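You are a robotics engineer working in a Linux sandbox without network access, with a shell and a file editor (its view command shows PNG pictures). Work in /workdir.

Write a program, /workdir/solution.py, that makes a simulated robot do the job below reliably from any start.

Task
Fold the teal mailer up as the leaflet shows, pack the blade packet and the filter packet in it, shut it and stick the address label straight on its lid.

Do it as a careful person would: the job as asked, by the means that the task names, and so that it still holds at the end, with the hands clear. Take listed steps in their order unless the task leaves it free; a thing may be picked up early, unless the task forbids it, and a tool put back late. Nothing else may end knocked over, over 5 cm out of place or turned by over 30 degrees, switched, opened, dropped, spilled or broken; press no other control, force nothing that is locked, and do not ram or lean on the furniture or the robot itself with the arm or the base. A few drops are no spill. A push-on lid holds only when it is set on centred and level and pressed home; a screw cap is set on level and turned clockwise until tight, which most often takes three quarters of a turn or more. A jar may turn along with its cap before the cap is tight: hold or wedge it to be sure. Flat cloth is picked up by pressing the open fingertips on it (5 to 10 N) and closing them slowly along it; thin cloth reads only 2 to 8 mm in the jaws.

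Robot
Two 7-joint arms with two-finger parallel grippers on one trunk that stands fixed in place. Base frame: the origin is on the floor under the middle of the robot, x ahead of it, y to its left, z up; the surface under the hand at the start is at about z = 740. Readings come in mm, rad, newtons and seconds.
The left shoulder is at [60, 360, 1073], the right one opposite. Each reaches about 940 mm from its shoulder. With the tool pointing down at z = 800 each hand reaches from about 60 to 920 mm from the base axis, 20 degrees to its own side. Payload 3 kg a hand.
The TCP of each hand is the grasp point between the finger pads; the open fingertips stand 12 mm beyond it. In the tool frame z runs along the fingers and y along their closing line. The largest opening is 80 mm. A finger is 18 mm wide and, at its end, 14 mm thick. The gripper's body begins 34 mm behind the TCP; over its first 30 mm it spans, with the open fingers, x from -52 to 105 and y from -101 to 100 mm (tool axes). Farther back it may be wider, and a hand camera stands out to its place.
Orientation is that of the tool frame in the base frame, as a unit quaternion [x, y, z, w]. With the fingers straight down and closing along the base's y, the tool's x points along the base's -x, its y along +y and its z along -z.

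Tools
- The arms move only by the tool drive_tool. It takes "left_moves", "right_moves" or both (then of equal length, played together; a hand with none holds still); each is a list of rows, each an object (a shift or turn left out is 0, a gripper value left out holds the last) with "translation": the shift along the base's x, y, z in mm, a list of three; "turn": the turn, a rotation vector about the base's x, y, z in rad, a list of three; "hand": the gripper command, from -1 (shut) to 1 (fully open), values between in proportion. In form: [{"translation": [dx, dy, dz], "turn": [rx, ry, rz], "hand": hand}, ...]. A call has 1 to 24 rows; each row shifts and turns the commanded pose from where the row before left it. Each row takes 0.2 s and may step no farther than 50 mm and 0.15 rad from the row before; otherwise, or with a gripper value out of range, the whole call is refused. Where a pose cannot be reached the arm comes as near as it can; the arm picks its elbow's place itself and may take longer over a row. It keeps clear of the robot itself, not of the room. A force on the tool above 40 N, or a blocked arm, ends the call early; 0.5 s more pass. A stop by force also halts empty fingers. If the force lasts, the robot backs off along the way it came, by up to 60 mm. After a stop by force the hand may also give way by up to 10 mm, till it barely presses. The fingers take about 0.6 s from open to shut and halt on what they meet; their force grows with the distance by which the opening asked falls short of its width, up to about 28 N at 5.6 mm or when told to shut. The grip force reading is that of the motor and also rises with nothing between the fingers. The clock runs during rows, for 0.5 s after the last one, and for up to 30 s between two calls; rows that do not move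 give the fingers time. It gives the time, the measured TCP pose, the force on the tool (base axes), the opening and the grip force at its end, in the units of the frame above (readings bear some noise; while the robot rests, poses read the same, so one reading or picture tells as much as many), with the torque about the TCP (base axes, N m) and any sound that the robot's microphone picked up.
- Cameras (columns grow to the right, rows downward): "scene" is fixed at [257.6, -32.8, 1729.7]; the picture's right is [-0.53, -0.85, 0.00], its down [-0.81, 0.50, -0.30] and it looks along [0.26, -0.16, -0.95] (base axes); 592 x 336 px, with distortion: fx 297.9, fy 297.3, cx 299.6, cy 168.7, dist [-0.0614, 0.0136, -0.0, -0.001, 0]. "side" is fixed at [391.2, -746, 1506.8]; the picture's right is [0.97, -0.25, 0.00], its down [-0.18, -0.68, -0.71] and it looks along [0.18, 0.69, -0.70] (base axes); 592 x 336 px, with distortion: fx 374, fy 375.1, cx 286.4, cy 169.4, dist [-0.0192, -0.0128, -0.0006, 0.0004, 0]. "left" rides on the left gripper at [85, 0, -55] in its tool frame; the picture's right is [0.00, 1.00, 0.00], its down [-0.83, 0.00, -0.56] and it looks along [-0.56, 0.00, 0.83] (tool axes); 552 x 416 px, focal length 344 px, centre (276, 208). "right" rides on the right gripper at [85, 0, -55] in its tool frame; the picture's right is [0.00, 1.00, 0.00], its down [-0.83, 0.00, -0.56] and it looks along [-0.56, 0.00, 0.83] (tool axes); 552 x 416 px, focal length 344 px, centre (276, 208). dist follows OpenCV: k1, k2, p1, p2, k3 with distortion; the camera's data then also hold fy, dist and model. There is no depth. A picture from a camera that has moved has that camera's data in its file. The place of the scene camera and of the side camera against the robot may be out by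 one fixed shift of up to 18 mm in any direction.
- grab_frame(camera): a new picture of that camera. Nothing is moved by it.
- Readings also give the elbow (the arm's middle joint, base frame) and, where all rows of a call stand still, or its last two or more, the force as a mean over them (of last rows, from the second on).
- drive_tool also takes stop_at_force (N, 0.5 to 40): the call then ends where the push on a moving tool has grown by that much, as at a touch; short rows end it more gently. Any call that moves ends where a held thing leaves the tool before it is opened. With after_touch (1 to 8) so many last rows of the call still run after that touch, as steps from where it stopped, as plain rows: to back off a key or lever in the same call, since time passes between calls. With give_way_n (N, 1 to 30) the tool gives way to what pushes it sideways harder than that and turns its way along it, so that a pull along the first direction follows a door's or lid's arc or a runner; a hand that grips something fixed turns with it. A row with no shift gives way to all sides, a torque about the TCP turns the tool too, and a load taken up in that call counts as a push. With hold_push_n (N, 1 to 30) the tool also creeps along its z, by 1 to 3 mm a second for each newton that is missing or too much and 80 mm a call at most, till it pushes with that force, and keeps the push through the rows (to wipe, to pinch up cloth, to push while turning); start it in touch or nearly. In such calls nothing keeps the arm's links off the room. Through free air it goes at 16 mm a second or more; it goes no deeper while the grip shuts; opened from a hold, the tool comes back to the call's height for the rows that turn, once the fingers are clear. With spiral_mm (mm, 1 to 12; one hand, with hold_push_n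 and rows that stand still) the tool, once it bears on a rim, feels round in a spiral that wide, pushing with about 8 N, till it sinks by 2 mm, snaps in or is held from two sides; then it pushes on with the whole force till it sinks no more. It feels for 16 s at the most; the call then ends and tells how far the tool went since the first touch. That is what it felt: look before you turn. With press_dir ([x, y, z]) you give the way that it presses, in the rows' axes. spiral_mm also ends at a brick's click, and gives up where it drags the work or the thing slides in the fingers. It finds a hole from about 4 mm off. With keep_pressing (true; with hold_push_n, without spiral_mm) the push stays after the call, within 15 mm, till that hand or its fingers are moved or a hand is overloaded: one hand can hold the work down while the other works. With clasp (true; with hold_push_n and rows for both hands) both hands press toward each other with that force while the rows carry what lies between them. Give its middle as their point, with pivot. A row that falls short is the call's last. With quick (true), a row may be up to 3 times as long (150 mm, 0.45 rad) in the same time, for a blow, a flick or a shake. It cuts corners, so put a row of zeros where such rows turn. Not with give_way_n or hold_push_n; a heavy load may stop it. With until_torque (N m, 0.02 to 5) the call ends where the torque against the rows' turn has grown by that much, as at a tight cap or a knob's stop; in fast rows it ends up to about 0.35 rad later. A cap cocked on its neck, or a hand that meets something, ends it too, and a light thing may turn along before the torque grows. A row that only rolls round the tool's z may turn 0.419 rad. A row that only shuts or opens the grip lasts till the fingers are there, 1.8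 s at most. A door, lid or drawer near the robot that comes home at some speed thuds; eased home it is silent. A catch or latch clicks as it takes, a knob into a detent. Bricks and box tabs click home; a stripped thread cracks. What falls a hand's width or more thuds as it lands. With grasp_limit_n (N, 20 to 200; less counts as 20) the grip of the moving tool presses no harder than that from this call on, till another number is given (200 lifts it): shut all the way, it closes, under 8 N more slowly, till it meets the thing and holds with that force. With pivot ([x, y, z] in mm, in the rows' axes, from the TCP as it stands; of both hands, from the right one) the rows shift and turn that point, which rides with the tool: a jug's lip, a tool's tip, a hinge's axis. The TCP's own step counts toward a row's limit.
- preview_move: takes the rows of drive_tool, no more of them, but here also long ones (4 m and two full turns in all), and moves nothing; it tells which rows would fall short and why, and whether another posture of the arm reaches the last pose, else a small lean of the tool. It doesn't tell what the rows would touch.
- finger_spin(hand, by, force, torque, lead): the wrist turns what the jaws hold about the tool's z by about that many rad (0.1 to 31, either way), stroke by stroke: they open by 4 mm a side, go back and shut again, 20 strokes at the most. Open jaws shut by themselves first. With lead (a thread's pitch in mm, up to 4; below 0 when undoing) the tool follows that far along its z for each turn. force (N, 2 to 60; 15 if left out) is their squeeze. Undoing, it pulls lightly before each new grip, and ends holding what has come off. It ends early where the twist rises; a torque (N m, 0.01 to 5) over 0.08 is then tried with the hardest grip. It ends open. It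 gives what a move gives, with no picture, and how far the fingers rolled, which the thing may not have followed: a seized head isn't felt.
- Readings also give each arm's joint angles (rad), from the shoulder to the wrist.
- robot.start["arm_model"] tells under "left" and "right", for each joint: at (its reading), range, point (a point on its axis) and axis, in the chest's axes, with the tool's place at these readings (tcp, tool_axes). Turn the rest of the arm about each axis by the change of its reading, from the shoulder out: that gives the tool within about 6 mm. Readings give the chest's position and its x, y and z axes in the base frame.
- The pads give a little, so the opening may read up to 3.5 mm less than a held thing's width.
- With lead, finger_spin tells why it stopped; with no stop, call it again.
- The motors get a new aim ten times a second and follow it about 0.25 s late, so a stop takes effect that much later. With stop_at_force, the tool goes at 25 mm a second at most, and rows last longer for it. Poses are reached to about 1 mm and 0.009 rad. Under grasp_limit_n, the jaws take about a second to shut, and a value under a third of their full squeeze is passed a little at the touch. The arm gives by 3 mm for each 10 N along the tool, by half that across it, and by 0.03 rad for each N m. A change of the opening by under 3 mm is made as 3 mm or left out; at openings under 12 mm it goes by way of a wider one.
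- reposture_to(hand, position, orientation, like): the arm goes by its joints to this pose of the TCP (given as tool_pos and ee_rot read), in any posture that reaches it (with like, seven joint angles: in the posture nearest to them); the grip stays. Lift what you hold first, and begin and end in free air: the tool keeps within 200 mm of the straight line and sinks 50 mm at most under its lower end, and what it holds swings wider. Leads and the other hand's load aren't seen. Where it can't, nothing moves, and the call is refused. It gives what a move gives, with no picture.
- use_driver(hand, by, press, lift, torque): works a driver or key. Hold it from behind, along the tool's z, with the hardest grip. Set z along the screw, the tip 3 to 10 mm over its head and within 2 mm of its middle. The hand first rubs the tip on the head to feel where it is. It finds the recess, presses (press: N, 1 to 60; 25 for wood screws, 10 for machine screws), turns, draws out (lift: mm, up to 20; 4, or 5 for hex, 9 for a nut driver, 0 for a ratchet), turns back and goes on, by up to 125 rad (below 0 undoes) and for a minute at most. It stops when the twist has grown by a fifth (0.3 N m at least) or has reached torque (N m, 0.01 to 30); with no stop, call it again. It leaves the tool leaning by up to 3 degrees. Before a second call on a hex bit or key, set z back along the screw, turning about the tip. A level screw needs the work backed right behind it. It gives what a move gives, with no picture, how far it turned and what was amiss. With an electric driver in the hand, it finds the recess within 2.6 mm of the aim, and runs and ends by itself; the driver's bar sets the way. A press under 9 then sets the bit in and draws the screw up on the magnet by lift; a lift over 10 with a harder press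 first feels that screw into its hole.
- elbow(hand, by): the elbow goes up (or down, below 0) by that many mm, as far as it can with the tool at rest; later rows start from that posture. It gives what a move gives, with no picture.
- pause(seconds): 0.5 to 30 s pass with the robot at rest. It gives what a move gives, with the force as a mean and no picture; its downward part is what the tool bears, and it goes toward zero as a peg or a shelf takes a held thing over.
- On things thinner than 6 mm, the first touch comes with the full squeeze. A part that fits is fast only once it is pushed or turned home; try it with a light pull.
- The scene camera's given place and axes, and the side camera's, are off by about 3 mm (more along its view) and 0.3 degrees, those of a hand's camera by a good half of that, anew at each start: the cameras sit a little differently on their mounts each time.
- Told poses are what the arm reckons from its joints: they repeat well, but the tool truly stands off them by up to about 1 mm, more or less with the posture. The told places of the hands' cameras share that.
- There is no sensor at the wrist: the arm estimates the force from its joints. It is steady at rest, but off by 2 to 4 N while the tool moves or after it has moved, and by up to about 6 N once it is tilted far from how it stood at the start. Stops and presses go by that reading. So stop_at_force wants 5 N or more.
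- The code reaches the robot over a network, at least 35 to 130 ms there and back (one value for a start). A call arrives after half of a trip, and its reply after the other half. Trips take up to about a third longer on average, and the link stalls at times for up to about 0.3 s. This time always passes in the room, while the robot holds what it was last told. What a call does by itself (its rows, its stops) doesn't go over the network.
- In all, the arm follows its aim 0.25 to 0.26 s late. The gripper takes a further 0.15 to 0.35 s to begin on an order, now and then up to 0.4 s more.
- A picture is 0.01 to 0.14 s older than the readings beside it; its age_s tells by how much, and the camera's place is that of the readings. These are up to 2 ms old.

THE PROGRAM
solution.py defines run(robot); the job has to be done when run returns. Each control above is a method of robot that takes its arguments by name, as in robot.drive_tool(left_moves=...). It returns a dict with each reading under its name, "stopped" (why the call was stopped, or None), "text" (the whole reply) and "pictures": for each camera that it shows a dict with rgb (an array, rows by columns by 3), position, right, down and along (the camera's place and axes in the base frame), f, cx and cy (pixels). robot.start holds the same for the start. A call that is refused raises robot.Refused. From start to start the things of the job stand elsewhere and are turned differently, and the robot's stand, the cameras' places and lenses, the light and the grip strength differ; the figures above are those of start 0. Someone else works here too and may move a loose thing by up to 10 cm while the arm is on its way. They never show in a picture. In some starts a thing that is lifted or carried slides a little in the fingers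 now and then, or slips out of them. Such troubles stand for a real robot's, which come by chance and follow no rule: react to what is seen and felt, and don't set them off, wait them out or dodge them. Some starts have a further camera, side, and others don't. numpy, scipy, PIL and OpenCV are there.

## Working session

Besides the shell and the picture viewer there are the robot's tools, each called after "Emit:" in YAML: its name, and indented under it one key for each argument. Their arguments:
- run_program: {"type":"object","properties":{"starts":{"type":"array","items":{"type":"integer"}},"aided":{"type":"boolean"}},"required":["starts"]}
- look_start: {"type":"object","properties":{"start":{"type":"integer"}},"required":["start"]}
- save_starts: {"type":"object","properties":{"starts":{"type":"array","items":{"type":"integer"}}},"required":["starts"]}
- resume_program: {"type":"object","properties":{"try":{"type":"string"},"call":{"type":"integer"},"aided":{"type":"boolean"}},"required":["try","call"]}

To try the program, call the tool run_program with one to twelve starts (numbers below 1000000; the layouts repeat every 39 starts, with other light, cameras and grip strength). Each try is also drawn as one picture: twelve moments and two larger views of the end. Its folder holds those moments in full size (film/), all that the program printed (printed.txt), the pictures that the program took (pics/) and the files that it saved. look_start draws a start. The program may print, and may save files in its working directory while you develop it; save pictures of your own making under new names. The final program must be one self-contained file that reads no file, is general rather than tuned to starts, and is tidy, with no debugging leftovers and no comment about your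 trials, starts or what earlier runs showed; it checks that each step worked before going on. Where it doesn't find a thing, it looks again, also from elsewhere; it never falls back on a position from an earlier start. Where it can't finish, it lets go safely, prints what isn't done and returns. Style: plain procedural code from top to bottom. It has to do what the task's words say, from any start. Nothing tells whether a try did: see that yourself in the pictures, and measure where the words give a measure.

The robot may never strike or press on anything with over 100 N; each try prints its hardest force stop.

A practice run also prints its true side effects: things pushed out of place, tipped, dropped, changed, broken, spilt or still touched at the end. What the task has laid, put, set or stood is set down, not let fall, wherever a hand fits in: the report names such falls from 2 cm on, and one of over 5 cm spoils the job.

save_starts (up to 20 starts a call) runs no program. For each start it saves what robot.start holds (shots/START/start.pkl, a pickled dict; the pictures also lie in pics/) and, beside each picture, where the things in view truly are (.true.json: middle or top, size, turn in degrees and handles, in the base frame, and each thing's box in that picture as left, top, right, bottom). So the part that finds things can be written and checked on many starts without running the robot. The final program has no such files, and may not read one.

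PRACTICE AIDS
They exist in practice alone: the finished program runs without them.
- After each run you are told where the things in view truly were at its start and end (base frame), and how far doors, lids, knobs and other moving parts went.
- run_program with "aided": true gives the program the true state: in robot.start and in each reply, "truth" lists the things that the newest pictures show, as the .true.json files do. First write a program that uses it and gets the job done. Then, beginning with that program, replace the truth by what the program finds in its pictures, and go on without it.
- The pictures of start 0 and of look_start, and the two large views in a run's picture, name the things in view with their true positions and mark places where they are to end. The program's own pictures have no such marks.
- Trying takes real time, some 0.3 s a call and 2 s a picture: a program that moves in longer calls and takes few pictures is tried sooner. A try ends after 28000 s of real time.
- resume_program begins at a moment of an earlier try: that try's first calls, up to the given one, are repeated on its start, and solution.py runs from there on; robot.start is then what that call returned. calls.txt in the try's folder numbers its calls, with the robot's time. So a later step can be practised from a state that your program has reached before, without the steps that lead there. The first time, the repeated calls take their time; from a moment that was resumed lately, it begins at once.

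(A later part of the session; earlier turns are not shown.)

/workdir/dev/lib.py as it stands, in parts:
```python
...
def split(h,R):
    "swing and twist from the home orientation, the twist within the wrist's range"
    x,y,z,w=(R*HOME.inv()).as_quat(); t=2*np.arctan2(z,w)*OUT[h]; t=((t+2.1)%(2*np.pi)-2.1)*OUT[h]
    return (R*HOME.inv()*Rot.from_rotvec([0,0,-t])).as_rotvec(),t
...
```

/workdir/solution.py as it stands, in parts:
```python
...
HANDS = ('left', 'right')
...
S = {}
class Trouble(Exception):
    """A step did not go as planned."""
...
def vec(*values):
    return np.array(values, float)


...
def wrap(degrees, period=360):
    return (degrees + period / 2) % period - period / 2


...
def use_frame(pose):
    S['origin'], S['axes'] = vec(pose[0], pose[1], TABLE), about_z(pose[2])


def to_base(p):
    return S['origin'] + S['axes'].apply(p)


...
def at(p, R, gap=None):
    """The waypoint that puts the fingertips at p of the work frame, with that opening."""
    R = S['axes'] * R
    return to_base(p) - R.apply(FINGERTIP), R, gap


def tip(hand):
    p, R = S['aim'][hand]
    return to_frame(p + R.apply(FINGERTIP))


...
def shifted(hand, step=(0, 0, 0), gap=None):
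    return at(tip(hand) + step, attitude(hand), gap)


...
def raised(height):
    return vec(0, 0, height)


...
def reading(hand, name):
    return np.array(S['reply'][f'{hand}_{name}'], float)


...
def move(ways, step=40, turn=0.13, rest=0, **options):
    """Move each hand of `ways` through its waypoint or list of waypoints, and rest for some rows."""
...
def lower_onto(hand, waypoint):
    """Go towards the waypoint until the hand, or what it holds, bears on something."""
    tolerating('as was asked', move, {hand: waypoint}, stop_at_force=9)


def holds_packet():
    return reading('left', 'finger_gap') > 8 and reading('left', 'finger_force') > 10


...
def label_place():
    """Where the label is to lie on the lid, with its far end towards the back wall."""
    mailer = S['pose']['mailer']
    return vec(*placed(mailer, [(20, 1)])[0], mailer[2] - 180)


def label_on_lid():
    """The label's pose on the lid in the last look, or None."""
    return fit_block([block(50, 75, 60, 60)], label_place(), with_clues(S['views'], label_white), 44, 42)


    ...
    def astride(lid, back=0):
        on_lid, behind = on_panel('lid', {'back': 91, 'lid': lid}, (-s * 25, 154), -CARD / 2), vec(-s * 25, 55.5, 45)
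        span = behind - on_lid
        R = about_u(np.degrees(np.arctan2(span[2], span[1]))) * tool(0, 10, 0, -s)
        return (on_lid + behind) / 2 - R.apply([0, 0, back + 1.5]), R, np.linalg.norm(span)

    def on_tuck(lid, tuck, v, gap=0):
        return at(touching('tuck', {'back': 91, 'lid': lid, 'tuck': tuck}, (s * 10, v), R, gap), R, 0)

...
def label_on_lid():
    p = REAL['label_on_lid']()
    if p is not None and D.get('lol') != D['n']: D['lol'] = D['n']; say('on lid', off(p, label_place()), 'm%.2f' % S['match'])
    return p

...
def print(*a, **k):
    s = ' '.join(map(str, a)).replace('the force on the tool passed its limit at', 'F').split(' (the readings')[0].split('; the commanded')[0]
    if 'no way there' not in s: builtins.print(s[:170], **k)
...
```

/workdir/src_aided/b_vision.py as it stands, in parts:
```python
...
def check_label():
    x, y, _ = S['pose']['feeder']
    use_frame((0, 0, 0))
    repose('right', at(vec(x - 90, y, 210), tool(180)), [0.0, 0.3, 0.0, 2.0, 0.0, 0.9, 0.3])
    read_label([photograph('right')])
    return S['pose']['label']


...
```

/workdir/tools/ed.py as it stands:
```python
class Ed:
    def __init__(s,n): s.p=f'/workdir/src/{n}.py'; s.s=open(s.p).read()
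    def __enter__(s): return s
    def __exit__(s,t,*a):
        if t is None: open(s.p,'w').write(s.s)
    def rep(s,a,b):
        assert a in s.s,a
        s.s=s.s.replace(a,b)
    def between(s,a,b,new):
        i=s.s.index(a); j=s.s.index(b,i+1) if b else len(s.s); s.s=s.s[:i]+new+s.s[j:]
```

Emit:
resume_program:
  try: "073_start227"
  call: 226
  aided: true

```text
start 227: the program ran to its end; ended at 840 s after 176 calls; force stops 0; side effects: none; picture: runs/074_start227/film.png
truly, at the start (base frame, mm): teal mailer middle [542.0, -45.0, 741.0], turned -93.0 degrees; blade packet middle [558.0, 264.0, 748.0], turned 160.0 degrees; teal mailer inside top [546.0, -45.0, 743.0], turned -93.0 degrees; filter packet middle [704.0, 206.0, 748.0], turned 163.0 degrees; address label middle [722.0, -280.0, 815.0], turned -65.0 degrees; teal mailer left inner wall middle [552.0, 137.0, 741.0], turned to 0.0 degrees (shut 90.0, open 0.0); teal mailer left wall top middle [550.0, 105.0, 741.0], turned to 0.0 degrees (shut 90.0, open 0.0); teal mailer left front ear middle [466.0, 68.0, 741.0], turned to -0.0 degrees (shut 90.0, open 0.0); teal mailer left outer wall middle [548.0, 73.0, 741.0], turned to -0.0 degrees (shut 90.0, open 0.0); teal mailer left back ear middle [629.0, 59.0, 741.0], turned to 0.0 degrees (shut 90.0, open 0.0); teal mailer front wall middle [459.0, -40.0, 741.0], turned to 0.0 degrees (shut 90.0, open 0.0); label feeder middle [763.0, -261.0, 777.0], turned -65.0 degrees; teal mailer right inner wall middle [532.0, -226.0, 741.0], turned to 0.0 degrees (shut 90.0, open 0.0); red charging lead middle [553.0, 405.0, 743.0]; teal mailer right wall top middle [534.0, -194.0, 741.0], turned to 0.0 degrees (shut 90.0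, open 0.0); teal mailer right back ear middle [617.0, -158.0, 741.0], turned to 0.0 degrees (shut 90.0, open 0.0)
truly, at the end (base frame, mm): teal mailer middle [556.0, 14.0, 741.0], turned 94.0 degrees; blade packet middle [491.0, 330.0, 748.0], turned 180.0 degrees; teal mailer inside top [552.0, 14.0, 743.0], turned 94.0 degrees; filter packet middle [634.0, 331.0, 748.0], turned -180.0 degrees; address label middle [722.0, -280.0, 815.0], turned -65.0 degrees; teal mailer left lid wing middle [457.0, -69.0, 828.0], turned to 92.0 degrees (shut 90.0, open 0.0); teal mailer right lid wing middle [447.0, 83.0, 828.0], turned to 93.1 degrees (shut 90.0, open 0.0); teal mailer right wall top middle [550.0, 99.0, 800.0], turned to 89.6 degrees (shut 90.0, open 0.0); teal mailer left wall top middle [562.0, -71.0, 800.0], turned to 88.2 degrees (shut 90.0, open 0.0); teal mailer right outer wall middle [550.0, 103.0, 771.0], turned to 89.5 degrees (shut 90.0, open 0.0); teal mailer right back ear middle [520.0, 97.0, 769.0], turned to 89.5 degrees (shut 90.0, open 0.0); teal mailer left back ear middle [531.0, -73.0, 769.0], turned to 89.5 degrees (shut 90.0, open 0.0); teal mailer right inner wall middle [550.0, 96.0, 771.0], turned to 89.7 degrees (shut 90.0, open 0.0); teal mailer left outer wall middle [562.0, -74.0, 771.0], turned to 89.5 degrees (shut 90.0, open 0.0); teal mailer right front ear middle [581.0, 101.0, 769.0], turned to 89.5 degrees (shut 90.0, open 0.0); teal mailer left inner wall middle [562.0, -67.0, 771.0], turned to 91.1 degrees (shut 90.0, open 0.0)
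truly, parts that move: teal mailer left inner wall turns from 90 (shut) to 0 (open) degrees: 0 at the start, 0 to 109.6 on the way, 91.1 at the end; teal mailer left wall top turns from 90 (shut) to 0 (open) degrees: 0 at the start, 0 to 98.2 on the way, 88.2 at the end; teal mailer left front ear turns from 90 (shut) to 0 (open) degrees: -0 at the start, -49.4 to 149.3 on the way, 89.5 at the end; teal mailer left outer wall turns from 90 (shut) to 0 (open) degrees: -0 at the start, -0 to 90.4 on the way, 89.5 at the end; teal mailer left back ear turns from 90 (shut) to 0 (open) degrees: 0 at the start, -5.2 to 135.1 on the way, 89.5 at the end; teal mailer front wall turns from 90 (shut) to 0 (open) degrees: 0 at the start, 0 to 152.2 on the way, 89.2 at the end; teal mailer right inner wall turns from 90 (shut) to 0 (open) degrees: 0 at the start, -0.1 to 103.9 on the way, 89.7 at the end; teal mailer right wall top turns from 90 (shut) to 0 (open) degrees: 0 at the start, -0.1 to 99.3 on the way, 89.6 at the end
231 504s make_room (562 69 90) e(-5 -0 -0)  fr=89 ba=59 li=-78 tu=105 fe+=-26 w+=94 fe-=-27 w-=94 
Trouble with locking the left side wall: the side wall is not between the fingers
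Stopped (test end). Not done: packing it, shutting it, labelling it.
```

```bash
cd /workdir; tools/mkres 073_start227 201 "def ears_in(name): raise Trouble('test end')"
```

```text
1916 solution.py
state of call 201
```

Emit:
resume_program:
  try: "073_start227"
  call: 201
  aided: true

```text
start 227: the program ran to its end; ended at 504 s after 30 calls; force stops 0; side effects: none; picture: runs/075_start227/film.png
truly, at the start (base frame, mm): teal mailer middle [542.0, -45.0, 741.0], turned -93.0 degrees; blade packet middle [558.0, 264.0, 748.0], turned 160.0 degrees; teal mailer inside top [546.0, -45.0, 743.0], turned -93.0 degrees; filter packet middle [704.0, 206.0, 748.0], turned 163.0 degrees; address label middle [722.0, -280.0, 815.0], turned -65.0 degrees; teal mailer left inner wall middle [552.0, 137.0, 741.0], turned to 0.0 degrees (shut 90.0, open 0.0); teal mailer left wall top middle [550.0, 105.0, 741.0], turned to 0.0 degrees (shut 90.0, open 0.0); teal mailer left front ear middle [466.0, 68.0, 741.0], turned to -0.0 degrees (shut 90.0, open 0.0); teal mailer left outer wall middle [548.0, 73.0, 741.0], turned to -0.0 degrees (shut 90.0, open 0.0); teal mailer left back ear middle [629.0, 59.0, 741.0], turned to 0.0 degrees (shut 90.0, open 0.0); teal mailer front wall middle [459.0, -40.0, 741.0], turned to 0.0 degrees (shut 90.0, open 0.0); label feeder middle [763.0, -261.0, 777.0], turned -65.0 degrees; teal mailer right inner wall middle [532.0, -226.0, 741.0], turned to 0.0 degrees (shut 90.0, open 0.0); red charging lead middle [553.0, 405.0, 743.0]; teal mailer right wall top middle [534.0, -194.0, 741.0], turned to 0.0 degrees (shut 90.0, open 0.0); teal mailer right back ear middle [617.0, -158.0, 741.0], turned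 to 0.0 degrees (shut 90.0, open 0.0)
truly, at the end (base frame, mm): teal mailer middle [564.0, 68.0, 741.0], turned 91.0 degrees; blade packet middle [491.0, 330.0, 748.0], turned 180.0 degrees; teal mailer inside top [560.0, 68.0, 743.0], turned 91.0 degrees; filter packet middle [634.0, 331.0, 748.0], turned -180.0 degrees; address label middle [722.0, -280.0, 815.0], turned -65.0 degrees; teal mailer left lid wing middle [439.0, -9.0, 813.0], turned to 92.4 degrees (shut 90.0, open 0.0); teal mailer right lid wing middle [438.0, 143.0, 813.0], turned to 93.4 degrees (shut 90.0, open 0.0); teal mailer left back ear middle [503.0, -41.0, 768.0], turned to -0.9 degrees (shut 90.0, open 0.0); teal mailer right back ear middle [501.0, 176.0, 768.0], turned to -0.9 degrees (shut 90.0, open 0.0); teal mailer right inner wall middle [563.0, 250.0, 742.0], turned to -0.0 degrees (shut 90.0, open 0.0); teal mailer left inner wall middle [566.0, -114.0, 742.0], turned to -0.0 degrees (shut 90.0, open 0.0); red charging lead middle [553.0, 405.0, 743.0]; teal mailer right wall top middle [563.0, 218.0, 742.0], turned to 0.0 degrees (shut 90.0, open 0.0); teal mailer left wall top middle [566.0, -82.0, 742.0], turned to -0.0 degrees (shut 90.0, open 0.0); teal mailer right front ear middle [628.0, 175.0, 769.0], turned to -26.0 degrees (shut 90.0, open 0.0); teal mailer left front ear middle [629.0, -38.0, 769.0], turned to -26.0 degrees (shut 90.0, open 0.0)
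truly, parts that move: teal mailer left inner wall turns from 90 (shut) to 0 (open) degrees: 0 at the start, 0 to 0 on the way, -0 at the end; teal mailer left wall top turns from 90 (shut) to 0 (open) degrees: 0 at the start, 0 to 0 on the way, -0 at the end; teal mailer left front ear turns from 90 (shut) to 0 (open) degrees: -0 at the start, -49.4 to -0 on the way, -26 at the end; teal mailer left outer wall turns from 90 (shut) to 0 (open) degrees: -0 at the start, -0 to 0.9 on the way, 0.1 at the end; teal mailer left back ear turns from 90 (shut) to 0 (open) degrees: 0 at the start, -0.9 to 0.2 on the way, -0.9 at the end; teal mailer front wall turns from 90 (shut) to 0 (open) degrees: 0 at the start, 0 to 152.2 on the way, 90.4 at the end; teal mailer right inner wall turns from 90 (shut) to 0 (open) degrees: 0 at the start, 0 to 0 on the way, -0 at the end; teal mailer right wall top turns from 90 (shut) to 0 (open) degrees: 0 at the start, 0 to 0 on the way, 0 at the end
Stopped (test end). Not done: folding the mailer, packing it, shutting it, labelling it.
```

```bash
cd /workdir; grep -h "fold_back_wall" runs/075_start227/log.txt | sed 's/ q[-0-9.,]*//g' | cut -c1-150; grep -h -m1 -A12 "pinch_back_upright/pinch" runs/074_start227/log.txt | sed 's/ q[-0-9.,]*//g' | cut -c1-190;  grep -h -A12 "pinch_back_upright/pinch" runs/074_start227/log.txt | sed 's/ q[-0-9.,]*//g' | cut -c1-190 | tail -13
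```

```text
211 451s fold_back_wall/carry:1103 | l(16 311 29) F(-0 1 -0) g2.6 | box(-0 100) y90 z3 t1 | fr=90 tu=103 w+=94 w-=92 
212 453s fold_back_wall/carry:1105 | l(16 210 24) F(0 1 -0) g2.6 | box(0 -1) y90 z2 t0 | fr=90 tu=104 w+=94 w-=92 
215 458s fold_back_wall/hold_down:367 | r(-6 -26 30) F(-2 -2 2) g0.0 | box(0 -1) y90 z2 t0 | fr=90 tu=104 fe+=-26 w+=94 fe-=-26 w-=92 
216 460s fold_back_wall/hold_down:368 | r(-6 -27 10) F(-1 -1 1) g0.0 | box(0 -1) y90 z2 t0 | fr=90 tu=104 fe+=-26 w+=94 fe-=-26 w-=92 
218 466s fold_mailer/fold_back_wall:1249 | l(17 207 -1) F(1 10 3) g2.9 | r(-6 -28 6) F(-5 3 27) g0.0 | box(1 -1) y90 z4 t3 | fr=90 ba=6 li=-31 tu=112 
219 469s fold_mailer/fold_back_wall:1250 | l(15 180 25) F(2 6 -3) g2.6 | r(-6 -32 4) F(-3 -6 25) g0.0 | box(0 -5) y90 z1 t0 | fr=90 ba=55 li=-81 tu=10
220 472s fold_mailer/fold_back_wall:1251 | l(15 113 71) F(1 7 -0) g2.6 | r(-6 -31 4) F(-3 -5 25) g0.0 | box(-0 -5) y91 z1 t0 | fr=90 ba=134 li=-132 tu
221 487s fold_back_wall/dwell:317 | l(15 113 71) F(1 6 -1) g2.6 | r(-6 -31 4) F(-3 -5 24) g0.0 | box(-0 -5) y91 z1 t0 | fr=90 ba=135 li=-132 tu=88 fe+
222 490s fold_mailer/fold_back_wall:1253 | l(14 159 84) F(-2 0 -0) g2.6 | r(-6 -31 4) F(-2 -4 25) g0.0 | box(-0 -5) y91 z1 t0 | fr=90 ba=79 li=-78 tu=
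224 494s fold_back_wall/let_go:347 | l(43 142 156) F(1 -0 -2) g39.7 | r(-5 -31 4) F(-3 -5 24) g0.0 | box(-0 -5) y91 z1 t0 | fr=90 ba=73 li=-78 tu=102 
225 495s fold_mailer/fold_back_wall:1255 | r(-7 -26 101) F(2 -1 0) g0.0 | box(-0 -4) y90 z1 t0 | fr=90 ba=73 li=-78 tu=102 fe+=-26 w+=93 fe-=-26 w-=92
276 598s pinch_back_upright/pinch:353 | r(-83 70 33) F(-1 0 2) g39.7 | box(1 -1) y90 z1 t0 | fr=89 ba=60 li=-80 tu=102 w+=93 fe-=-25 w-=92 
277 600s pinch/grip:313 | r(-83 69 36) F(0 -2 10) g2.9 | box(1 7) y91 z2 t0 | fr=89 ba=75 li=-80 tu=102 w+=93 fe-=-25 w-=92 
278 602s fold_side/pinch_back_upright:1322 | r(-83 54 37) F(-0 -0 1) g2.9 | box(1 0) y91 z2 t0 | fr=89 ba=89 li=-80 tu=102 w+=93 fe-=-25 w-=92 
279 603s fold_side/press:300 | r(-83 54 37) F(-1 0 7) g2.9 | box(1 -1) y91 z2 t0 | fr=89 ba=89 li=-80 tu=102 w+=93 fe-=-25 w-=92 
280 606s from_any/attempt:329 | l(250 -8 201) F(-1 2 -1) g79.8 | r(-83 54 37) F(-2 1 9) g2.9 | box(1 -1) y91 z2 t0 | fr=89 ba=89 li=-80 tu=102 w+=93 fe-=-25 w-=92 
281 608s fold_side/raise_flap:1337 | l(236 -8 116) F(-1 1 -1) g0.0 | r(-83 54 37) F(-1 1 9) g2.9 | box(1 -1) y91 z2 t0 | fr=89 ba=89 li=-80 tu=102 fe-=-25 w-=92 
282 609s fold_side/raise_flap:1340 | l(233 -8 57) F(-1 1 0) g0.0 | r(-99 55 69) F(0 -2 1) g2.6 | box(-12 -3) y92 z26 t15 | ba=75 li=-80 fe-=-25 w-=92 
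283 611s fold_side/raise_flap:1341 | l(184 -8 57) F(0 1 -1) g0.0 | box(-12 -3) y92 z26 t15 | ba=75 li=-80 fe+=86 w-=92 
284 613s fold_side/raise_flap:1342 | r(-84 53 39) F(-2 0 7) g2.9 | box(2 -2) y91 z1 t0 | ba=89 li=-80 fe+=86 be+=78 w-=92 
285 615s raise_flap/press:300 | r(-84 53 39) F(-2 -1 8) g2.9 | box(2 -2) y91 z1 t0 | ba=89 li=-80 fe+=86 be+=78 w-=92 
286 618s fold_side/raise_flap:1344 | l(103 -9 104) F(1 -0 -2) g0.0 | r(-84 53 39) F(0 -2 8) g2.9 | box(2 -2) y91 z2 t0 | ba=89 li=-80 fe+=86 be+=78 w+=93 w-=92 
287 620s fold_side/roll_flap:1361 | l(78 -9 68) F(-0 1 0) g42.0 | r(-84 53 39) F(-1 -0 9) g2.9 | box(2 -2) y91 z2 t0 | fr=89 ba=89 li=-80 fe+=86 be+=78 w-=92 
288 622s fold_side/press_tabs:1377 | l(83 -8 28) F(-0 0 -1) g26.1 | r(-84 53 39) F(-1 -1 8) g2.9 | box(2 -2) y91 z2 t0 | fr=89 ba=89 li=-80 fe+=86 be+=78 w-=92 
310 664s pinch_back_upright/pinch:353 | r(-82 71 33) F(-1 -1 2) g40.0 | box(-0 -1) y94 z1 t0 | fr=89 ba=60 li=-81 tu=102 w+=93 fe-=-25 w-=92 
311 667s pinch/grip:313 | r(-83 69 36) F(-1 -3 10) g2.9 | box(0 6) y94 z2 t0 | fr=89 ba=75 li=-81 tu=102 w+=93 fe-=-25 w-=92 
312 668s fold_side/pinch_back_upright:1322 | r(-83 55 38) F(-0 -1 4) g2.9 | box(-0 0) y94 z2 t0 | fr=89 ba=89 li=-81 tu=102 w+=93 fe-=-25 w-=92 
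313 670s fold_side/press:300 | r(-83 55 38) F(-0 0 7) g2.9 | box(-0 0) y94 z2 t0 | fr=89 ba=89 li=-81 tu=102 w+=93 fe-=-25 w-=92 
314 673s from_any/attempt:329 | l(251 -8 201) F(-1 1 -4) g79.8 | r(-83 55 38) F(-0 -0 7) g2.9 | box(-0 0) y94 z2 t0 | fr=89 ba=89 li=-81 tu=102 w+=93 fe-=-25 w-=92 
315 674s fold_side/raise_flap:1337 | l(235 -8 116) F(-1 -0 -0) g0.0 | r(-83 54 38) F(-0 -0 8) g2.9 | box(-0 0) y94 z2 t0 | fr=89 ba=89 li=-81 tu=102 fe-=-25 w-=92 
316 676s fold_side/raise_flap:1340 | l(232 -8 57) F(-2 -0 -1) g0.0 | r(-99 54 70) F(1 -2 2) g2.9 | box(-13 -2) y96 z53 t18 | ba=82 li=-81 fe-=-25 t-=4 i-=4 w-=92 
317 678s fold_side/raise_flap:1341 | l(184 -8 57) F(2 -0 0) g0.0 | box(-14 -3) y95 z51 t18 | ba=82 li=-81 fe-=-25 t-=5 i-=4 w-=92 
318 680s fold_side/raise_flap:1342 | r(-83 55 38) F(-1 -1 5) g2.9 | box(-1 -1) y94 z4 t1 | ba=88 li=-81 fe+=86 be+=78 o+=26 t+=11 i+=9 w-=92 
319 681s raise_flap/press:300 | r(-83 54 38) F(-1 -2 7) g2.9 | box(-1 -2) y94 z4 t1 | ba=88 li=-81 fe+=86 be+=79 o+=26 t+=11 i+=9 w-=92 
320 684s fold_side/raise_flap:1344 | l(103 -8 104) F(1 -0 -1) g0.0 | r(-84 54 38) F(-1 -1 7) g2.9 | box(-2 -2) y93 z2 t1 | ba=89 li=-81 fe+=89 be+=89 o+=84 t+=6 i+=5 w-=92 
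321 687s fold_side/roll_flap:1361 | l(77 -8 69) F(1 -0 1) g41.5 | r(-83 54 38) F(-1 -2 6) g2.9 | box(-2 -2) y93 z2 t0 | ba=89 li=-81 fe+=90 be+=90 o+=90 t+=70 i+=12 w-=92 
322 689s fold_side/press_tabs:1377 | l(81 -8 29) F(-3 -1 2) g26.4 | r(-83 55 38) F(2 -1 7) g2.9 | box(-1 -1) y93 z1 t0 | fr=89 ba=89 fe+=90 be+=90 o+=90 t+=99 i+=59 w-=92 
```

```bash
cd /workdir; cat src/a_fit.py; awk 'length>120{print FILENAME": "FNR": "length}' src/{a_base,a_fit,b_vision,c_steps,d_run}.py; python -m pyflakes --version 2>&1 | head -1
```

```text
# ---------------------------------------------------------------- fitting shapes to pictures
# A shape is a function of its parameters (x, y, yaw, ...) and of a view that gives flat polygons in the base
# frame. It is fitted to views that carry a 'clue' image: +1 where the colour is the thing's, -1 where it is not.

def project(view, points):
    d = points - view['position']
    flat = np.stack([d @ view['right'], d @ view['down']], -1) / np.maximum(d @ view['along'], 1)[..., None]
    return flat * view['f'] + (view['cx'] - 0.5, view['cy'] - 0.5)


def sample(image, pixels):
    pixels = pixels.astype(np.float32)
    return cv2.remap(image, pixels[..., 0], pixels[..., 1], cv2.INTER_LINEAR)


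def filled(size, outlines):
    mask = np.zeros(size[:2], np.uint8)
    for outline in outlines:
        cv2.fillPoly(mask, [np.round(np.clip(outline, -9000, 9000) * 16).astype(np.int32)], 1, shift=4)
    return mask


def past_fingers(view):
    """1 where a hand's camera sees past its own fingers, else 0."""
    camera = {**view, 'position': CAMERA_PLACE, 'right': vec(0, 1, 0), 'down': vec(-0.83, 0, -0.56),
              'along': vec(-0.56, 0, 0.83)}
    rings = [[(x, view['gap'] / 2 + y, z) for x in (-wide, wide) for y in (-3, thick)]
             for z, wide, thick in ((13, 9, 15), (-6, 11, 17), (-34, 13, 30))]
    pieces = [project(camera, np.array(rings[i] + rings[i + 1]) * (1, s, 1)) for i in (0, 1) for s in (1, -1)]
    return 1.0 - filled(view['rgb'].shape, [cv2.convexHull(piece.astype(np.float32)) for piece in pieces])


def across_view(view, shift):
    return shift[0] * view['right'] + shift[1] * view['down']


def remounted(view):
    """The view set right for its camera's mount, whose error is taken as half a shift and half a turn."""
    half = S['mount'][view['hand']] / 2
    cx, cy = (view['cx'], view['cy']) + half * view['f'] / 450
    return {**view, 'position': view['position'] - across_view(view, half), 'cx': cx, 'cy': cy}


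def with_clues(views, colour, screens=()):
    """The views with the clue image that this test of colour gives; the screens are polygons that hide things."""
    marked = []
    for view in views:
        smooth = cv2.GaussianBlur(view['rgb'].astype(np.float32), (0, 0), 0.6)
        clue = np.clip(colour(*(smooth * view['balance']).transpose(2, 0, 1)), -1, 1)
        view = remounted(view)
        seen = np.float32(past_fingers(view) > filled(clue.shape, [project(view, screen) for screen in screens]))
        marked.append({**view, 'seen': seen, 'clue': clue.astype(np.float32) * seen})
    return marked


def plan(image, view, xs, ys, height):
    """An image laid out on a level grid at this height over the table; rows go along y."""
    x, y = np.meshgrid(xs, ys)
    return sample(image, project(view, np.dstack([x, y, np.full(x.shape, TABLE + height)])))


def search(shape, guess, views, reach, yaws, height, cell=3, margin_weight=0.5):
    """The pose within reach of the guess at which the shape best covers the clues, with none just round it."""
    radius = np.ceil(np.linalg.norm(np.vstack(shape(guess, views[0]))[:, :2] - guess[:2], axis=1).max() / cell + 12)
    steps = np.arange(-radius - reach // cell, radius + reach // cell + 1) * cell
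    plans = [plan(view['clue'], view, guess[0] + steps, guess[1] + steps, height) for view in views]
    best = (-np.inf, guess)
    for yaw in yaws:
        turned, total = vec(*guess[:2], yaw, *guess[3:]), 0
        for view, clues in zip(views, plans):
            eye = view['position']
            cast = [eye + (p - eye) * (eye[2] - TABLE - height) / (eye[2] - p[:, 2:]) for p in shape(turned, view)]
            inside = filled([int(2 * radius + 1)] * 2, [(p[:, :2] - guess[:2]) / cell + radius for p in cast])
            pattern = inside - margin_weight * (cv2.dilate(inside, np.ones((7, 7), np.uint8)) - inside)
            total += cv2.matchTemplate(clues, pattern.astype(np.float32), cv2.TM_CCORR)
        _, score, _, place = cv2.minMaxLoc(total)
        if score > best[0]:
            best = (score, vec(*(guess[:2] + (vec(*place) - reach // cell) * cell), *turned[2:]))
    return best[1]


def cover(shape, values, views):
    """The sum of the clues that the shape covers."""
    masks = [filled(view['clue'].shape, [project(view, p) for p in shape(values, view)]) for view in views]
    return sum(cv2.mean(view['clue'], mask)[0] * cv2.countNonZero(mask) for view, mask in zip(views, masks))


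def rim_points(polygons, view, reach):
    """Points on the polygons' rim that are in sight for this reach: their shares of the corners, and their normals."""
    outlines = [project(view, p) for p in polygons]
    pixels, starts = np.vstack(outlines), np.cumsum([0] + [len(p) for p in polygons])
    following = np.concatenate([np.roll(np.arange(a, b), -1) for a, b in zip(starts, starts[1:])])
    sense = np.repeat([np.sign(cv2.contourArea(o.astype(np.float32), True)) for o in outlines], np.diff(starts))
    runs = pixels[following] - pixels
    lengths = np.linalg.norm(runs, axis=1) + 1e-6
    counts = np.ceil(np.minimum(lengths, 600) / 4).astype(int)
    edge, share = np.repeat(np.arange(len(runs)), counts), np.concatenate([(np.arange(n) + 0.5) / n for n in counts])
    corners = np.eye(len(pixels))
    shares = corners[edge] * (1 - share[:, None]) + corners[following[edge]] * share[:, None]
    normals = (runs[:, ::-1] * (1, -1) * (sense / lengths)[:, None])[edge]
    probes = (shares @ pixels)[:, None] + vec(2, -reach - 2, reach + 2)[:, None] * normals[:, None]
    outside = sample(np.float32(filled(view['seen'].shape, outlines)), probes)[:, 0] < 0.4
    on_rim = outside & (sample(view['seen'], probes).min(1) > 0.99)
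    return shares[on_rim], normals[on_rim]


def edge_steps(view, spots, normals, reach):
    """How far out along its normal the clue drops most sharply at each spot, and how sharply (0 to 1)."""
    offsets = np.arange(-reach - 2, reach + 2.1, 0.5)
    probes = spots[:, None] + offsets[:, None] * normals[:, None]
    drop = cv2.filter2D(sample(view['clue'], probes), -1, vec(1, 1, 1, 1, 0, -2, -2, 0, 0)[None] / 8)
    drop, offsets = np.maximum(drop, 0)[:, 4:-4], offsets[4:-4]
    peak = offsets[(drop * (1 - 0.3 * np.abs(offsets) / reach)).argmax(1)]
    near = drop ** 3 * (np.abs(offsets - peak[:, None]) <= 1.5) + 1e-9
    return near @ offsets / near.sum(1), drop.max(1)


def refine(shape, values, spread, views, reaches=(10, 7, 5, 3, 2, 2)):
    """Pull the shape's rim onto the edge of the clues, each value within about its spread of where it was.

    Gives the values and the share of the rim that has found such an edge."""
    start, spread = values, vec(*spread, 0.7)
    for reach in reaches:
        rows, misses, weights = [], [], []
        for view in views:
            shares, normals = rim_points(shape(values, view), view, reach)
            if len(shares) == 0:
                continue
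            spots, *nudged = [shares @ project(view, np.vstack(shape(values + nudge, view)))
                              for nudge in np.eye(len(values) + 1, len(values), -1) * 0.1]
            miss, sharpness = edge_steps(view, spots, normals, reach)
            rows += list(np.c_[((nudged - spots) * normals).sum(2).T / 0.1, np.ones(len(spots))])
            misses += list(miss)
            weights += list(sharpness ** 2)
        if len(rows) < 12:
            return values, 0
        rows, misses, step = np.array(rows), np.array(misses), np.zeros(len(spread))
        for scale in (reach, reach / 2, reach / 3):
            trusted = rows.T * weights / (1 + ((misses - rows @ step) / scale) ** 2) / 2
            step = np.linalg.solve(trusted @ rows + np.diag(spread ** -2),
                                   trusted @ misses + vec(*(start - values), 0) / spread ** 2)
        values = values + step[:-1]
    return values, np.mean((np.array(weights) > 0.15) & (np.abs(misses - rows @ step) < 1.5))


# ---------------------------------------------------------------- the things' shapes and colours

def teal(r, g, b):
    level = np.maximum(g, b)
    return (np.minimum(g, b) - r - 0.22 * level) / (0.22 * level + 5)


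def neutral(r, g, b):
    return np.minimum((b - 0.81 * r) / (0.09 * r + 2), (r - 0.8 * g) / (0.1 * g + 2))


def label_white(r, g, b):
    paper = cv2.morphologyEx(np.minimum(r, b), cv2.MORPH_CLOSE, np.ones((5, 5), np.uint8))
    return np.minimum(neutral(r, g, b), (paper - 105) / 40)


def white_or_green(r, g, b):
    return np.maximum(np.minimum(neutral(r, g, b), (g - 30) / 20), (g - np.maximum(1.2 * r, 1.8 * b)) / (0.15 * g + 5))


def orange(r, g, b):
    return np.minimum.reduce([(r - 1.98 * g + b) / (0.08 * r + 4), (r - g - 8) / 12, (g - 0.24 * r) / (0.08 * r + 2)])


def dark(r, g, b):
    return np.minimum((85 - np.maximum(r, g)) / 25, neutral(r + 2, g + 2, b + 2))


def wood(r, g, b):
    return np.minimum.reduce([(0.83 * r - b) / 8, (b - 0.42 * r) / 8, (g - 0.72 * r) / 8, (1.03 * r - g) / 8])


def block(length, width, foot, top):
    """The shape of a box at a pose; with no height, it is a sheet."""
    def shape(pose, view):
        outline = placed(pose, rectangle(-length / 2, length / 2, -width / 2, width / 2))
        low, high = (np.c_[outline, np.full(4, TABLE + z)] for z in (foot, top))
        return [high] + [np.array([high[i - 1], high[i], low[i], low[i - 1]]) for i in range(4 * (top > foot))]
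    return shape


def rated_block(shape, pose, view):
    """How well a block fits near this pose, and its exact pose; the corner of a larger thing rates low."""
    pose, match = refine(shape, pose, [20, 20, 20], [view], (6, 4, 3, 2))
    faces = shape(pose, view)
    a, b, c, d = faces[0]
    inner = project(view, np.linspace(np.linspace(a, b, 14), np.linspace(d, c, 14), 14)[1:-1, 1:-1])
    shares, normals = rim_points(faces, view, 3)
    if len(shares) == 0 or sample(view['clue'], inner).mean() < 0.12:
        return 0, pose
    overflow = (sample(view['clue'], (shares @ project(view, np.vstack(faces)) + 5 * normals)[None]) > 0.3).mean()
    return (match - overflow) * min(1, sample(view['seen'], inner).mean() / 0.75), pose


def fit_block(shapes, guess, views, reach, turn):
    """The pose of a block within this reach and turn of the guess, by the shape and view that fit best, or None."""
    fits, yaws = [(0, None)], guess[2] + np.arange(-turn, turn + 1, 6)
    for shape, view in product(shapes, views):
        untried, top = np.clip(2 * view['clue'], -1, 1), shape(guess, view)[0][0, 2] - TABLE
        for _ in range(3):
            pose = search(shape, guess, [{**view, 'clue': untried}], reach, yaws, top, 2, 1.2)
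            fits.append(rated_block(shape, pose, view))
            if fits[-1][0] > 0.7:
                break
            untried *= 1 - filled(untried.shape, [project(view, face) for face in shape(pose, view)])
        if fits[-1][0] > 0.88:
            break
    match, pose = max(fits, key=lambda fit: fit[0])
    S['match'] = match
    return pose if match > 0.45 else None


def packet_shapes(name):
    """A packet as a whole, and its top alone, for the sides may take on the table's colour."""
    return [block(*PACKETS[name], foot, 17) for foot in (0, 17)]


def mailer_shape(values, view):
    """The face of each panel that is turned to the camera; the values are the pose and then the folds."""
    turn, faces = about_z(values[2]).as_matrix(), []
    for name, (R, t) in panel_frames(dict(zip(FOLDS, values[3:]))).items():
        R, t = turn @ R, turn @ t + (values[0], values[1], TABLE)
        lift = R[:, 2] * CARD / 2 * np.clip((view['position'] - t) @ R[:, 2] / 10, -1, 1)
        faces.append(t + lift + np.array(PANELS[name][3]) @ R[:, :2].T)
    return faces


def swings():
    """The ways in which the mailer's panels may have moved: which folds go together, and the first one's range."""
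    ways = [({'back': 1, 'lid': -1}, 0, 92), ({'front': 1}, 0, 112), ({'lid': 1}, -96, 93), ({'tuck': 1}, 0, 125)]
    for s in (1, -1):
        ways += [({('outer', s): 1, ('top', s): 1, ('inner', s): 1}, 0, 91), ({('outer', s): 1}, 0, 91),
                 ({('inner', s): 1}, 0, 91), ({('wing', s): 1}, 0, 110),
                 ({('front ear', s): 1}, -42, 110), ({('back ear', s): 1}, -12, 110)]
    return ways


def locked(folds, s):
    outer, top, inner = (folds[name, s] for name in ('outer', 'top', 'inner'))
    return outer > 80 and outer + top + inner > 250


def cut_edge_clue(name, values, views):
    """How well the top of an ear or a wing lies along a line of brown cut card."""
    if name[0] not in ('front ear', 'back ear', 'wing'):
        return 0
    R, t = panel_frames(dict(zip(FOLDS, values[3:])))[name]
    top = np.vstack([np.linspace(*PANELS[name][3][i:i + 2], 12) for i in (3, 4)])
    points = about_z(values[2]).apply(t + top @ R[:, :2].T) + (values[0], values[1], TABLE)
    return 8 * sum(sample(view['lines'], project(view, points)[None]).sum() for view in views)


def best_folds(values, views, moving):
    """Try each swing of the moving panels through its range, and take it where that fits clearly better."""
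    for way, low, high in swings():
        first = next(iter(way))
        if set(way) <= set(moving):
            changes = np.arange(low, high, 4) - values[3 + FOLDS.index(first)]
            changes = np.r_[0, changes[np.abs(changes) > 18]]
            trials = values + changes[:, None] * vec(0, 0, 0, *[way.get(name, 0) for name in FOLDS])
            scores = [cover(mailer_shape, trial, views) + cut_edge_clue(first, trial, views) for trial in trials]
            values = trials[np.argmax(scores - 150 * (changes != 0))]
    return values


def leeway(values, moving):
    """How far the pose and each fold may be from these values; the lid and loose walls have most."""
    folds = dict(zip(FOLDS, values[3:]))
    loose = {'lid'} if locked(folds, 1) or locked(folds, -1) else {'lid', 'back', 'front'}
    return [20, 20, 10] + [4 if name in loose and abs(folds[name]) > 5 else 1.5 if name in moving else 0.05
                           for name in FOLDS]


def fit_mailer(pose, folds, hoped, views, reach, turn):
    """The mailer's pose and folds in these views, or None if it is not within this reach and turn of the pose."""
    views = with_clues(views, teal)
    for view in views:
        view['lines'] = -cv2.erode(view['clue'], np.ones((3, 3), np.uint8))
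    fits = []
    for guess in [folds | hoped] + [folds] * bool(hoped):
        values = vec(*pose, *[guess[name] for name in FOLDS])
        values = search(mailer_shape, values, views, reach, pose[2] + np.arange(-turn, turn + 1, 5), 10)
        for _ in range(2 * bool(hoped)):
            values, _ = refine(mailer_shape, values, leeway(values, hoped), views, (6, 4, 2))
            values = best_folds(values, views, hoped)
        values, match = refine(mailer_shape, values, leeway(values, hoped), views)
        score = cover(mailer_shape, values, views) + sum(cut_edge_clue(name, values, views) for name in hoped)
        fits.append((score - 150 * len(fits), match, values))
    _, match, values = max(fits, key=lambda fit: fit[0])
    S['match'] = match
    if match > 0.45:
        return vec(*values[:2], wrap(values[2])), dict(zip(FOLDS, values[3:]))
src/c_steps.py: 543: 121
src/c_steps.py: 628: 122
python3.13: No module named pyflakes
```

```bash
cd /workdir; cat > /tmp/e.py <<'EOF'
from ed import Ed
with Ed('a_base') as e:
    e.rep('''    low = sorted((hand for hand in HANDS if tip(hand)[2] < 180), key=lambda hand: -tip(hand)[2])
    try:
        if holds_packet():
            lower_onto('left', shifted('left', raised(6 - tip('left')[2])))
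        for hand in low:
            gap = reading(hand, 'finger_gap')
            if gap > 0.8:
''', '''    laden = [hand for hand, load in zip(HANDS, (holds_packet(), S['label grip'])) if load]
    try:
        for hand in laden:
            lower_onto(hand, shifted(hand, raised(6 - tip(hand)[2])))
        low = sorted((hand for hand in HANDS if tip(hand)[2] < 180), key=lambda hand: -tip(hand)[2])
        for hand in low:
            gap = reading(hand, 'finger_gap')
            if gap > 0.8 or hand in laden:
''')
with Ed('c_steps') as e:
    e.rep('''    beside, inside, in_place = (vec(*to_base((u, v, 0))[:2], yaw) for u, v in
                                ([(175, -10), (0, 2), (0, 28)] if name == 'blade' else [(150, -20), (0, -14), (0, -14)]))
''', '''    spots = [(175, -10), (0, 2), (0, 28)] if name == 'blade' else [(150, -20), (0, -14), (0, -14)]
    beside, inside, in_place = (vec(*to_base((u, v, 0))[:2], yaw) for u, v in spots)
''')
    e.rep('''    move({'left': [at(*astride(lid)) for lid in (60, 65, 70)],
          'right': [on_tuck(*place) for place in ((60, 126, 253.6), (65, 122, 248.6), (70, 116, 242.6))]}, step=3, rest=1)
''', '''    tucking = [(60, 126, 253.6), (65, 122, 248.6), (70, 116, 242.6)]
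    move({'left': [at(*astride(lid)) for lid, _, _ in tucking], 'right': [on_tuck(*place) for place in tucking]},
         step=3, rest=1)
''')
    e.rep('''def dab_label():
    """Press the label down all over, lifting the fingertips clear between presses."""
    use_frame(label_on_lid())
''', '''def check_label():
    """Gives the label's pose, if it lies straight on the lid."""
    pose = label_on_lid()
    if pose is None or abs(wrap(pose[2] - label_place()[2])) > 12:
        raise Trouble('the label does not lie straight on the lid')
    return pose


def dab_label():
    """Press the label down all over, lifting the fingertips clear between presses."""
    use_frame(check_label())
''')
with Ed('d_run') as e:
    e.rep('''dab_label)
''', '''dab_label)
        check_label()
''')
EOF
PYTHONPATH=tools python /tmp/e.py
cat > tools/mkfinal <<'EOF'
#!/bin/bash
cd /workdir; for f in a_base a_fit b_vision c_steps d_run; do [ $f != a_base ] && echo; grep -v "S\['match'\] = match" src/$f.py; done > solution.py
python - <<'PY'
import ast, re, builtins
src = open('/workdir/solution.py').read(); tree = ast.parse(src)
names = [n.name for n in tree.body if isinstance(n, (ast.FunctionDef, ast.ClassDef))] + [t.id for n in tree.body if isinstance(n, ast.Assign) for t in n.targets if isinstance(t, ast.Name)]
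print('unused:', [n for n in names if len(re.findall(r'\b%s\b' % n, src)) < 2], 'dups:', {n for n in names if names.count(n) > 1})
print('long:', [i + 1 for i, l in enumerate(src.split('\n')) if len(l) > 120], 'lines', src.count('\n'), 'triple blanks', src.count('\n\n\n\n'))
bound = {n.id for n in ast.walk(tree) if isinstance(n, ast.Name) and not isinstance(n.ctx, ast.Load)} | {n.arg for n in ast.walk(tree) if isinstance(n, ast.arg)} | {n.name for n in ast.walk(tree) if isinstance(n, (ast.FunctionDef, ast.ClassDef, ast.ExceptHandler))} | {(a.asname or a.name) for n in ast.walk(tree) if isinstance(n, (ast.Import, ast.ImportFrom)) for a in n.names} | set(dir(builtins))
print('unbound:', {n.id for n in ast.walk(tree) if isinstance(n, ast.Name)} - bound)
PY
EOF
chmod +x tools/mkfinal; tools/mkfinal; grep -n "match'\]\|truth\|open(" solution.py
```

```text
unused: ['run'] dups: set()
long: [] lines 1821 triple blanks 0
unbound: set()
```

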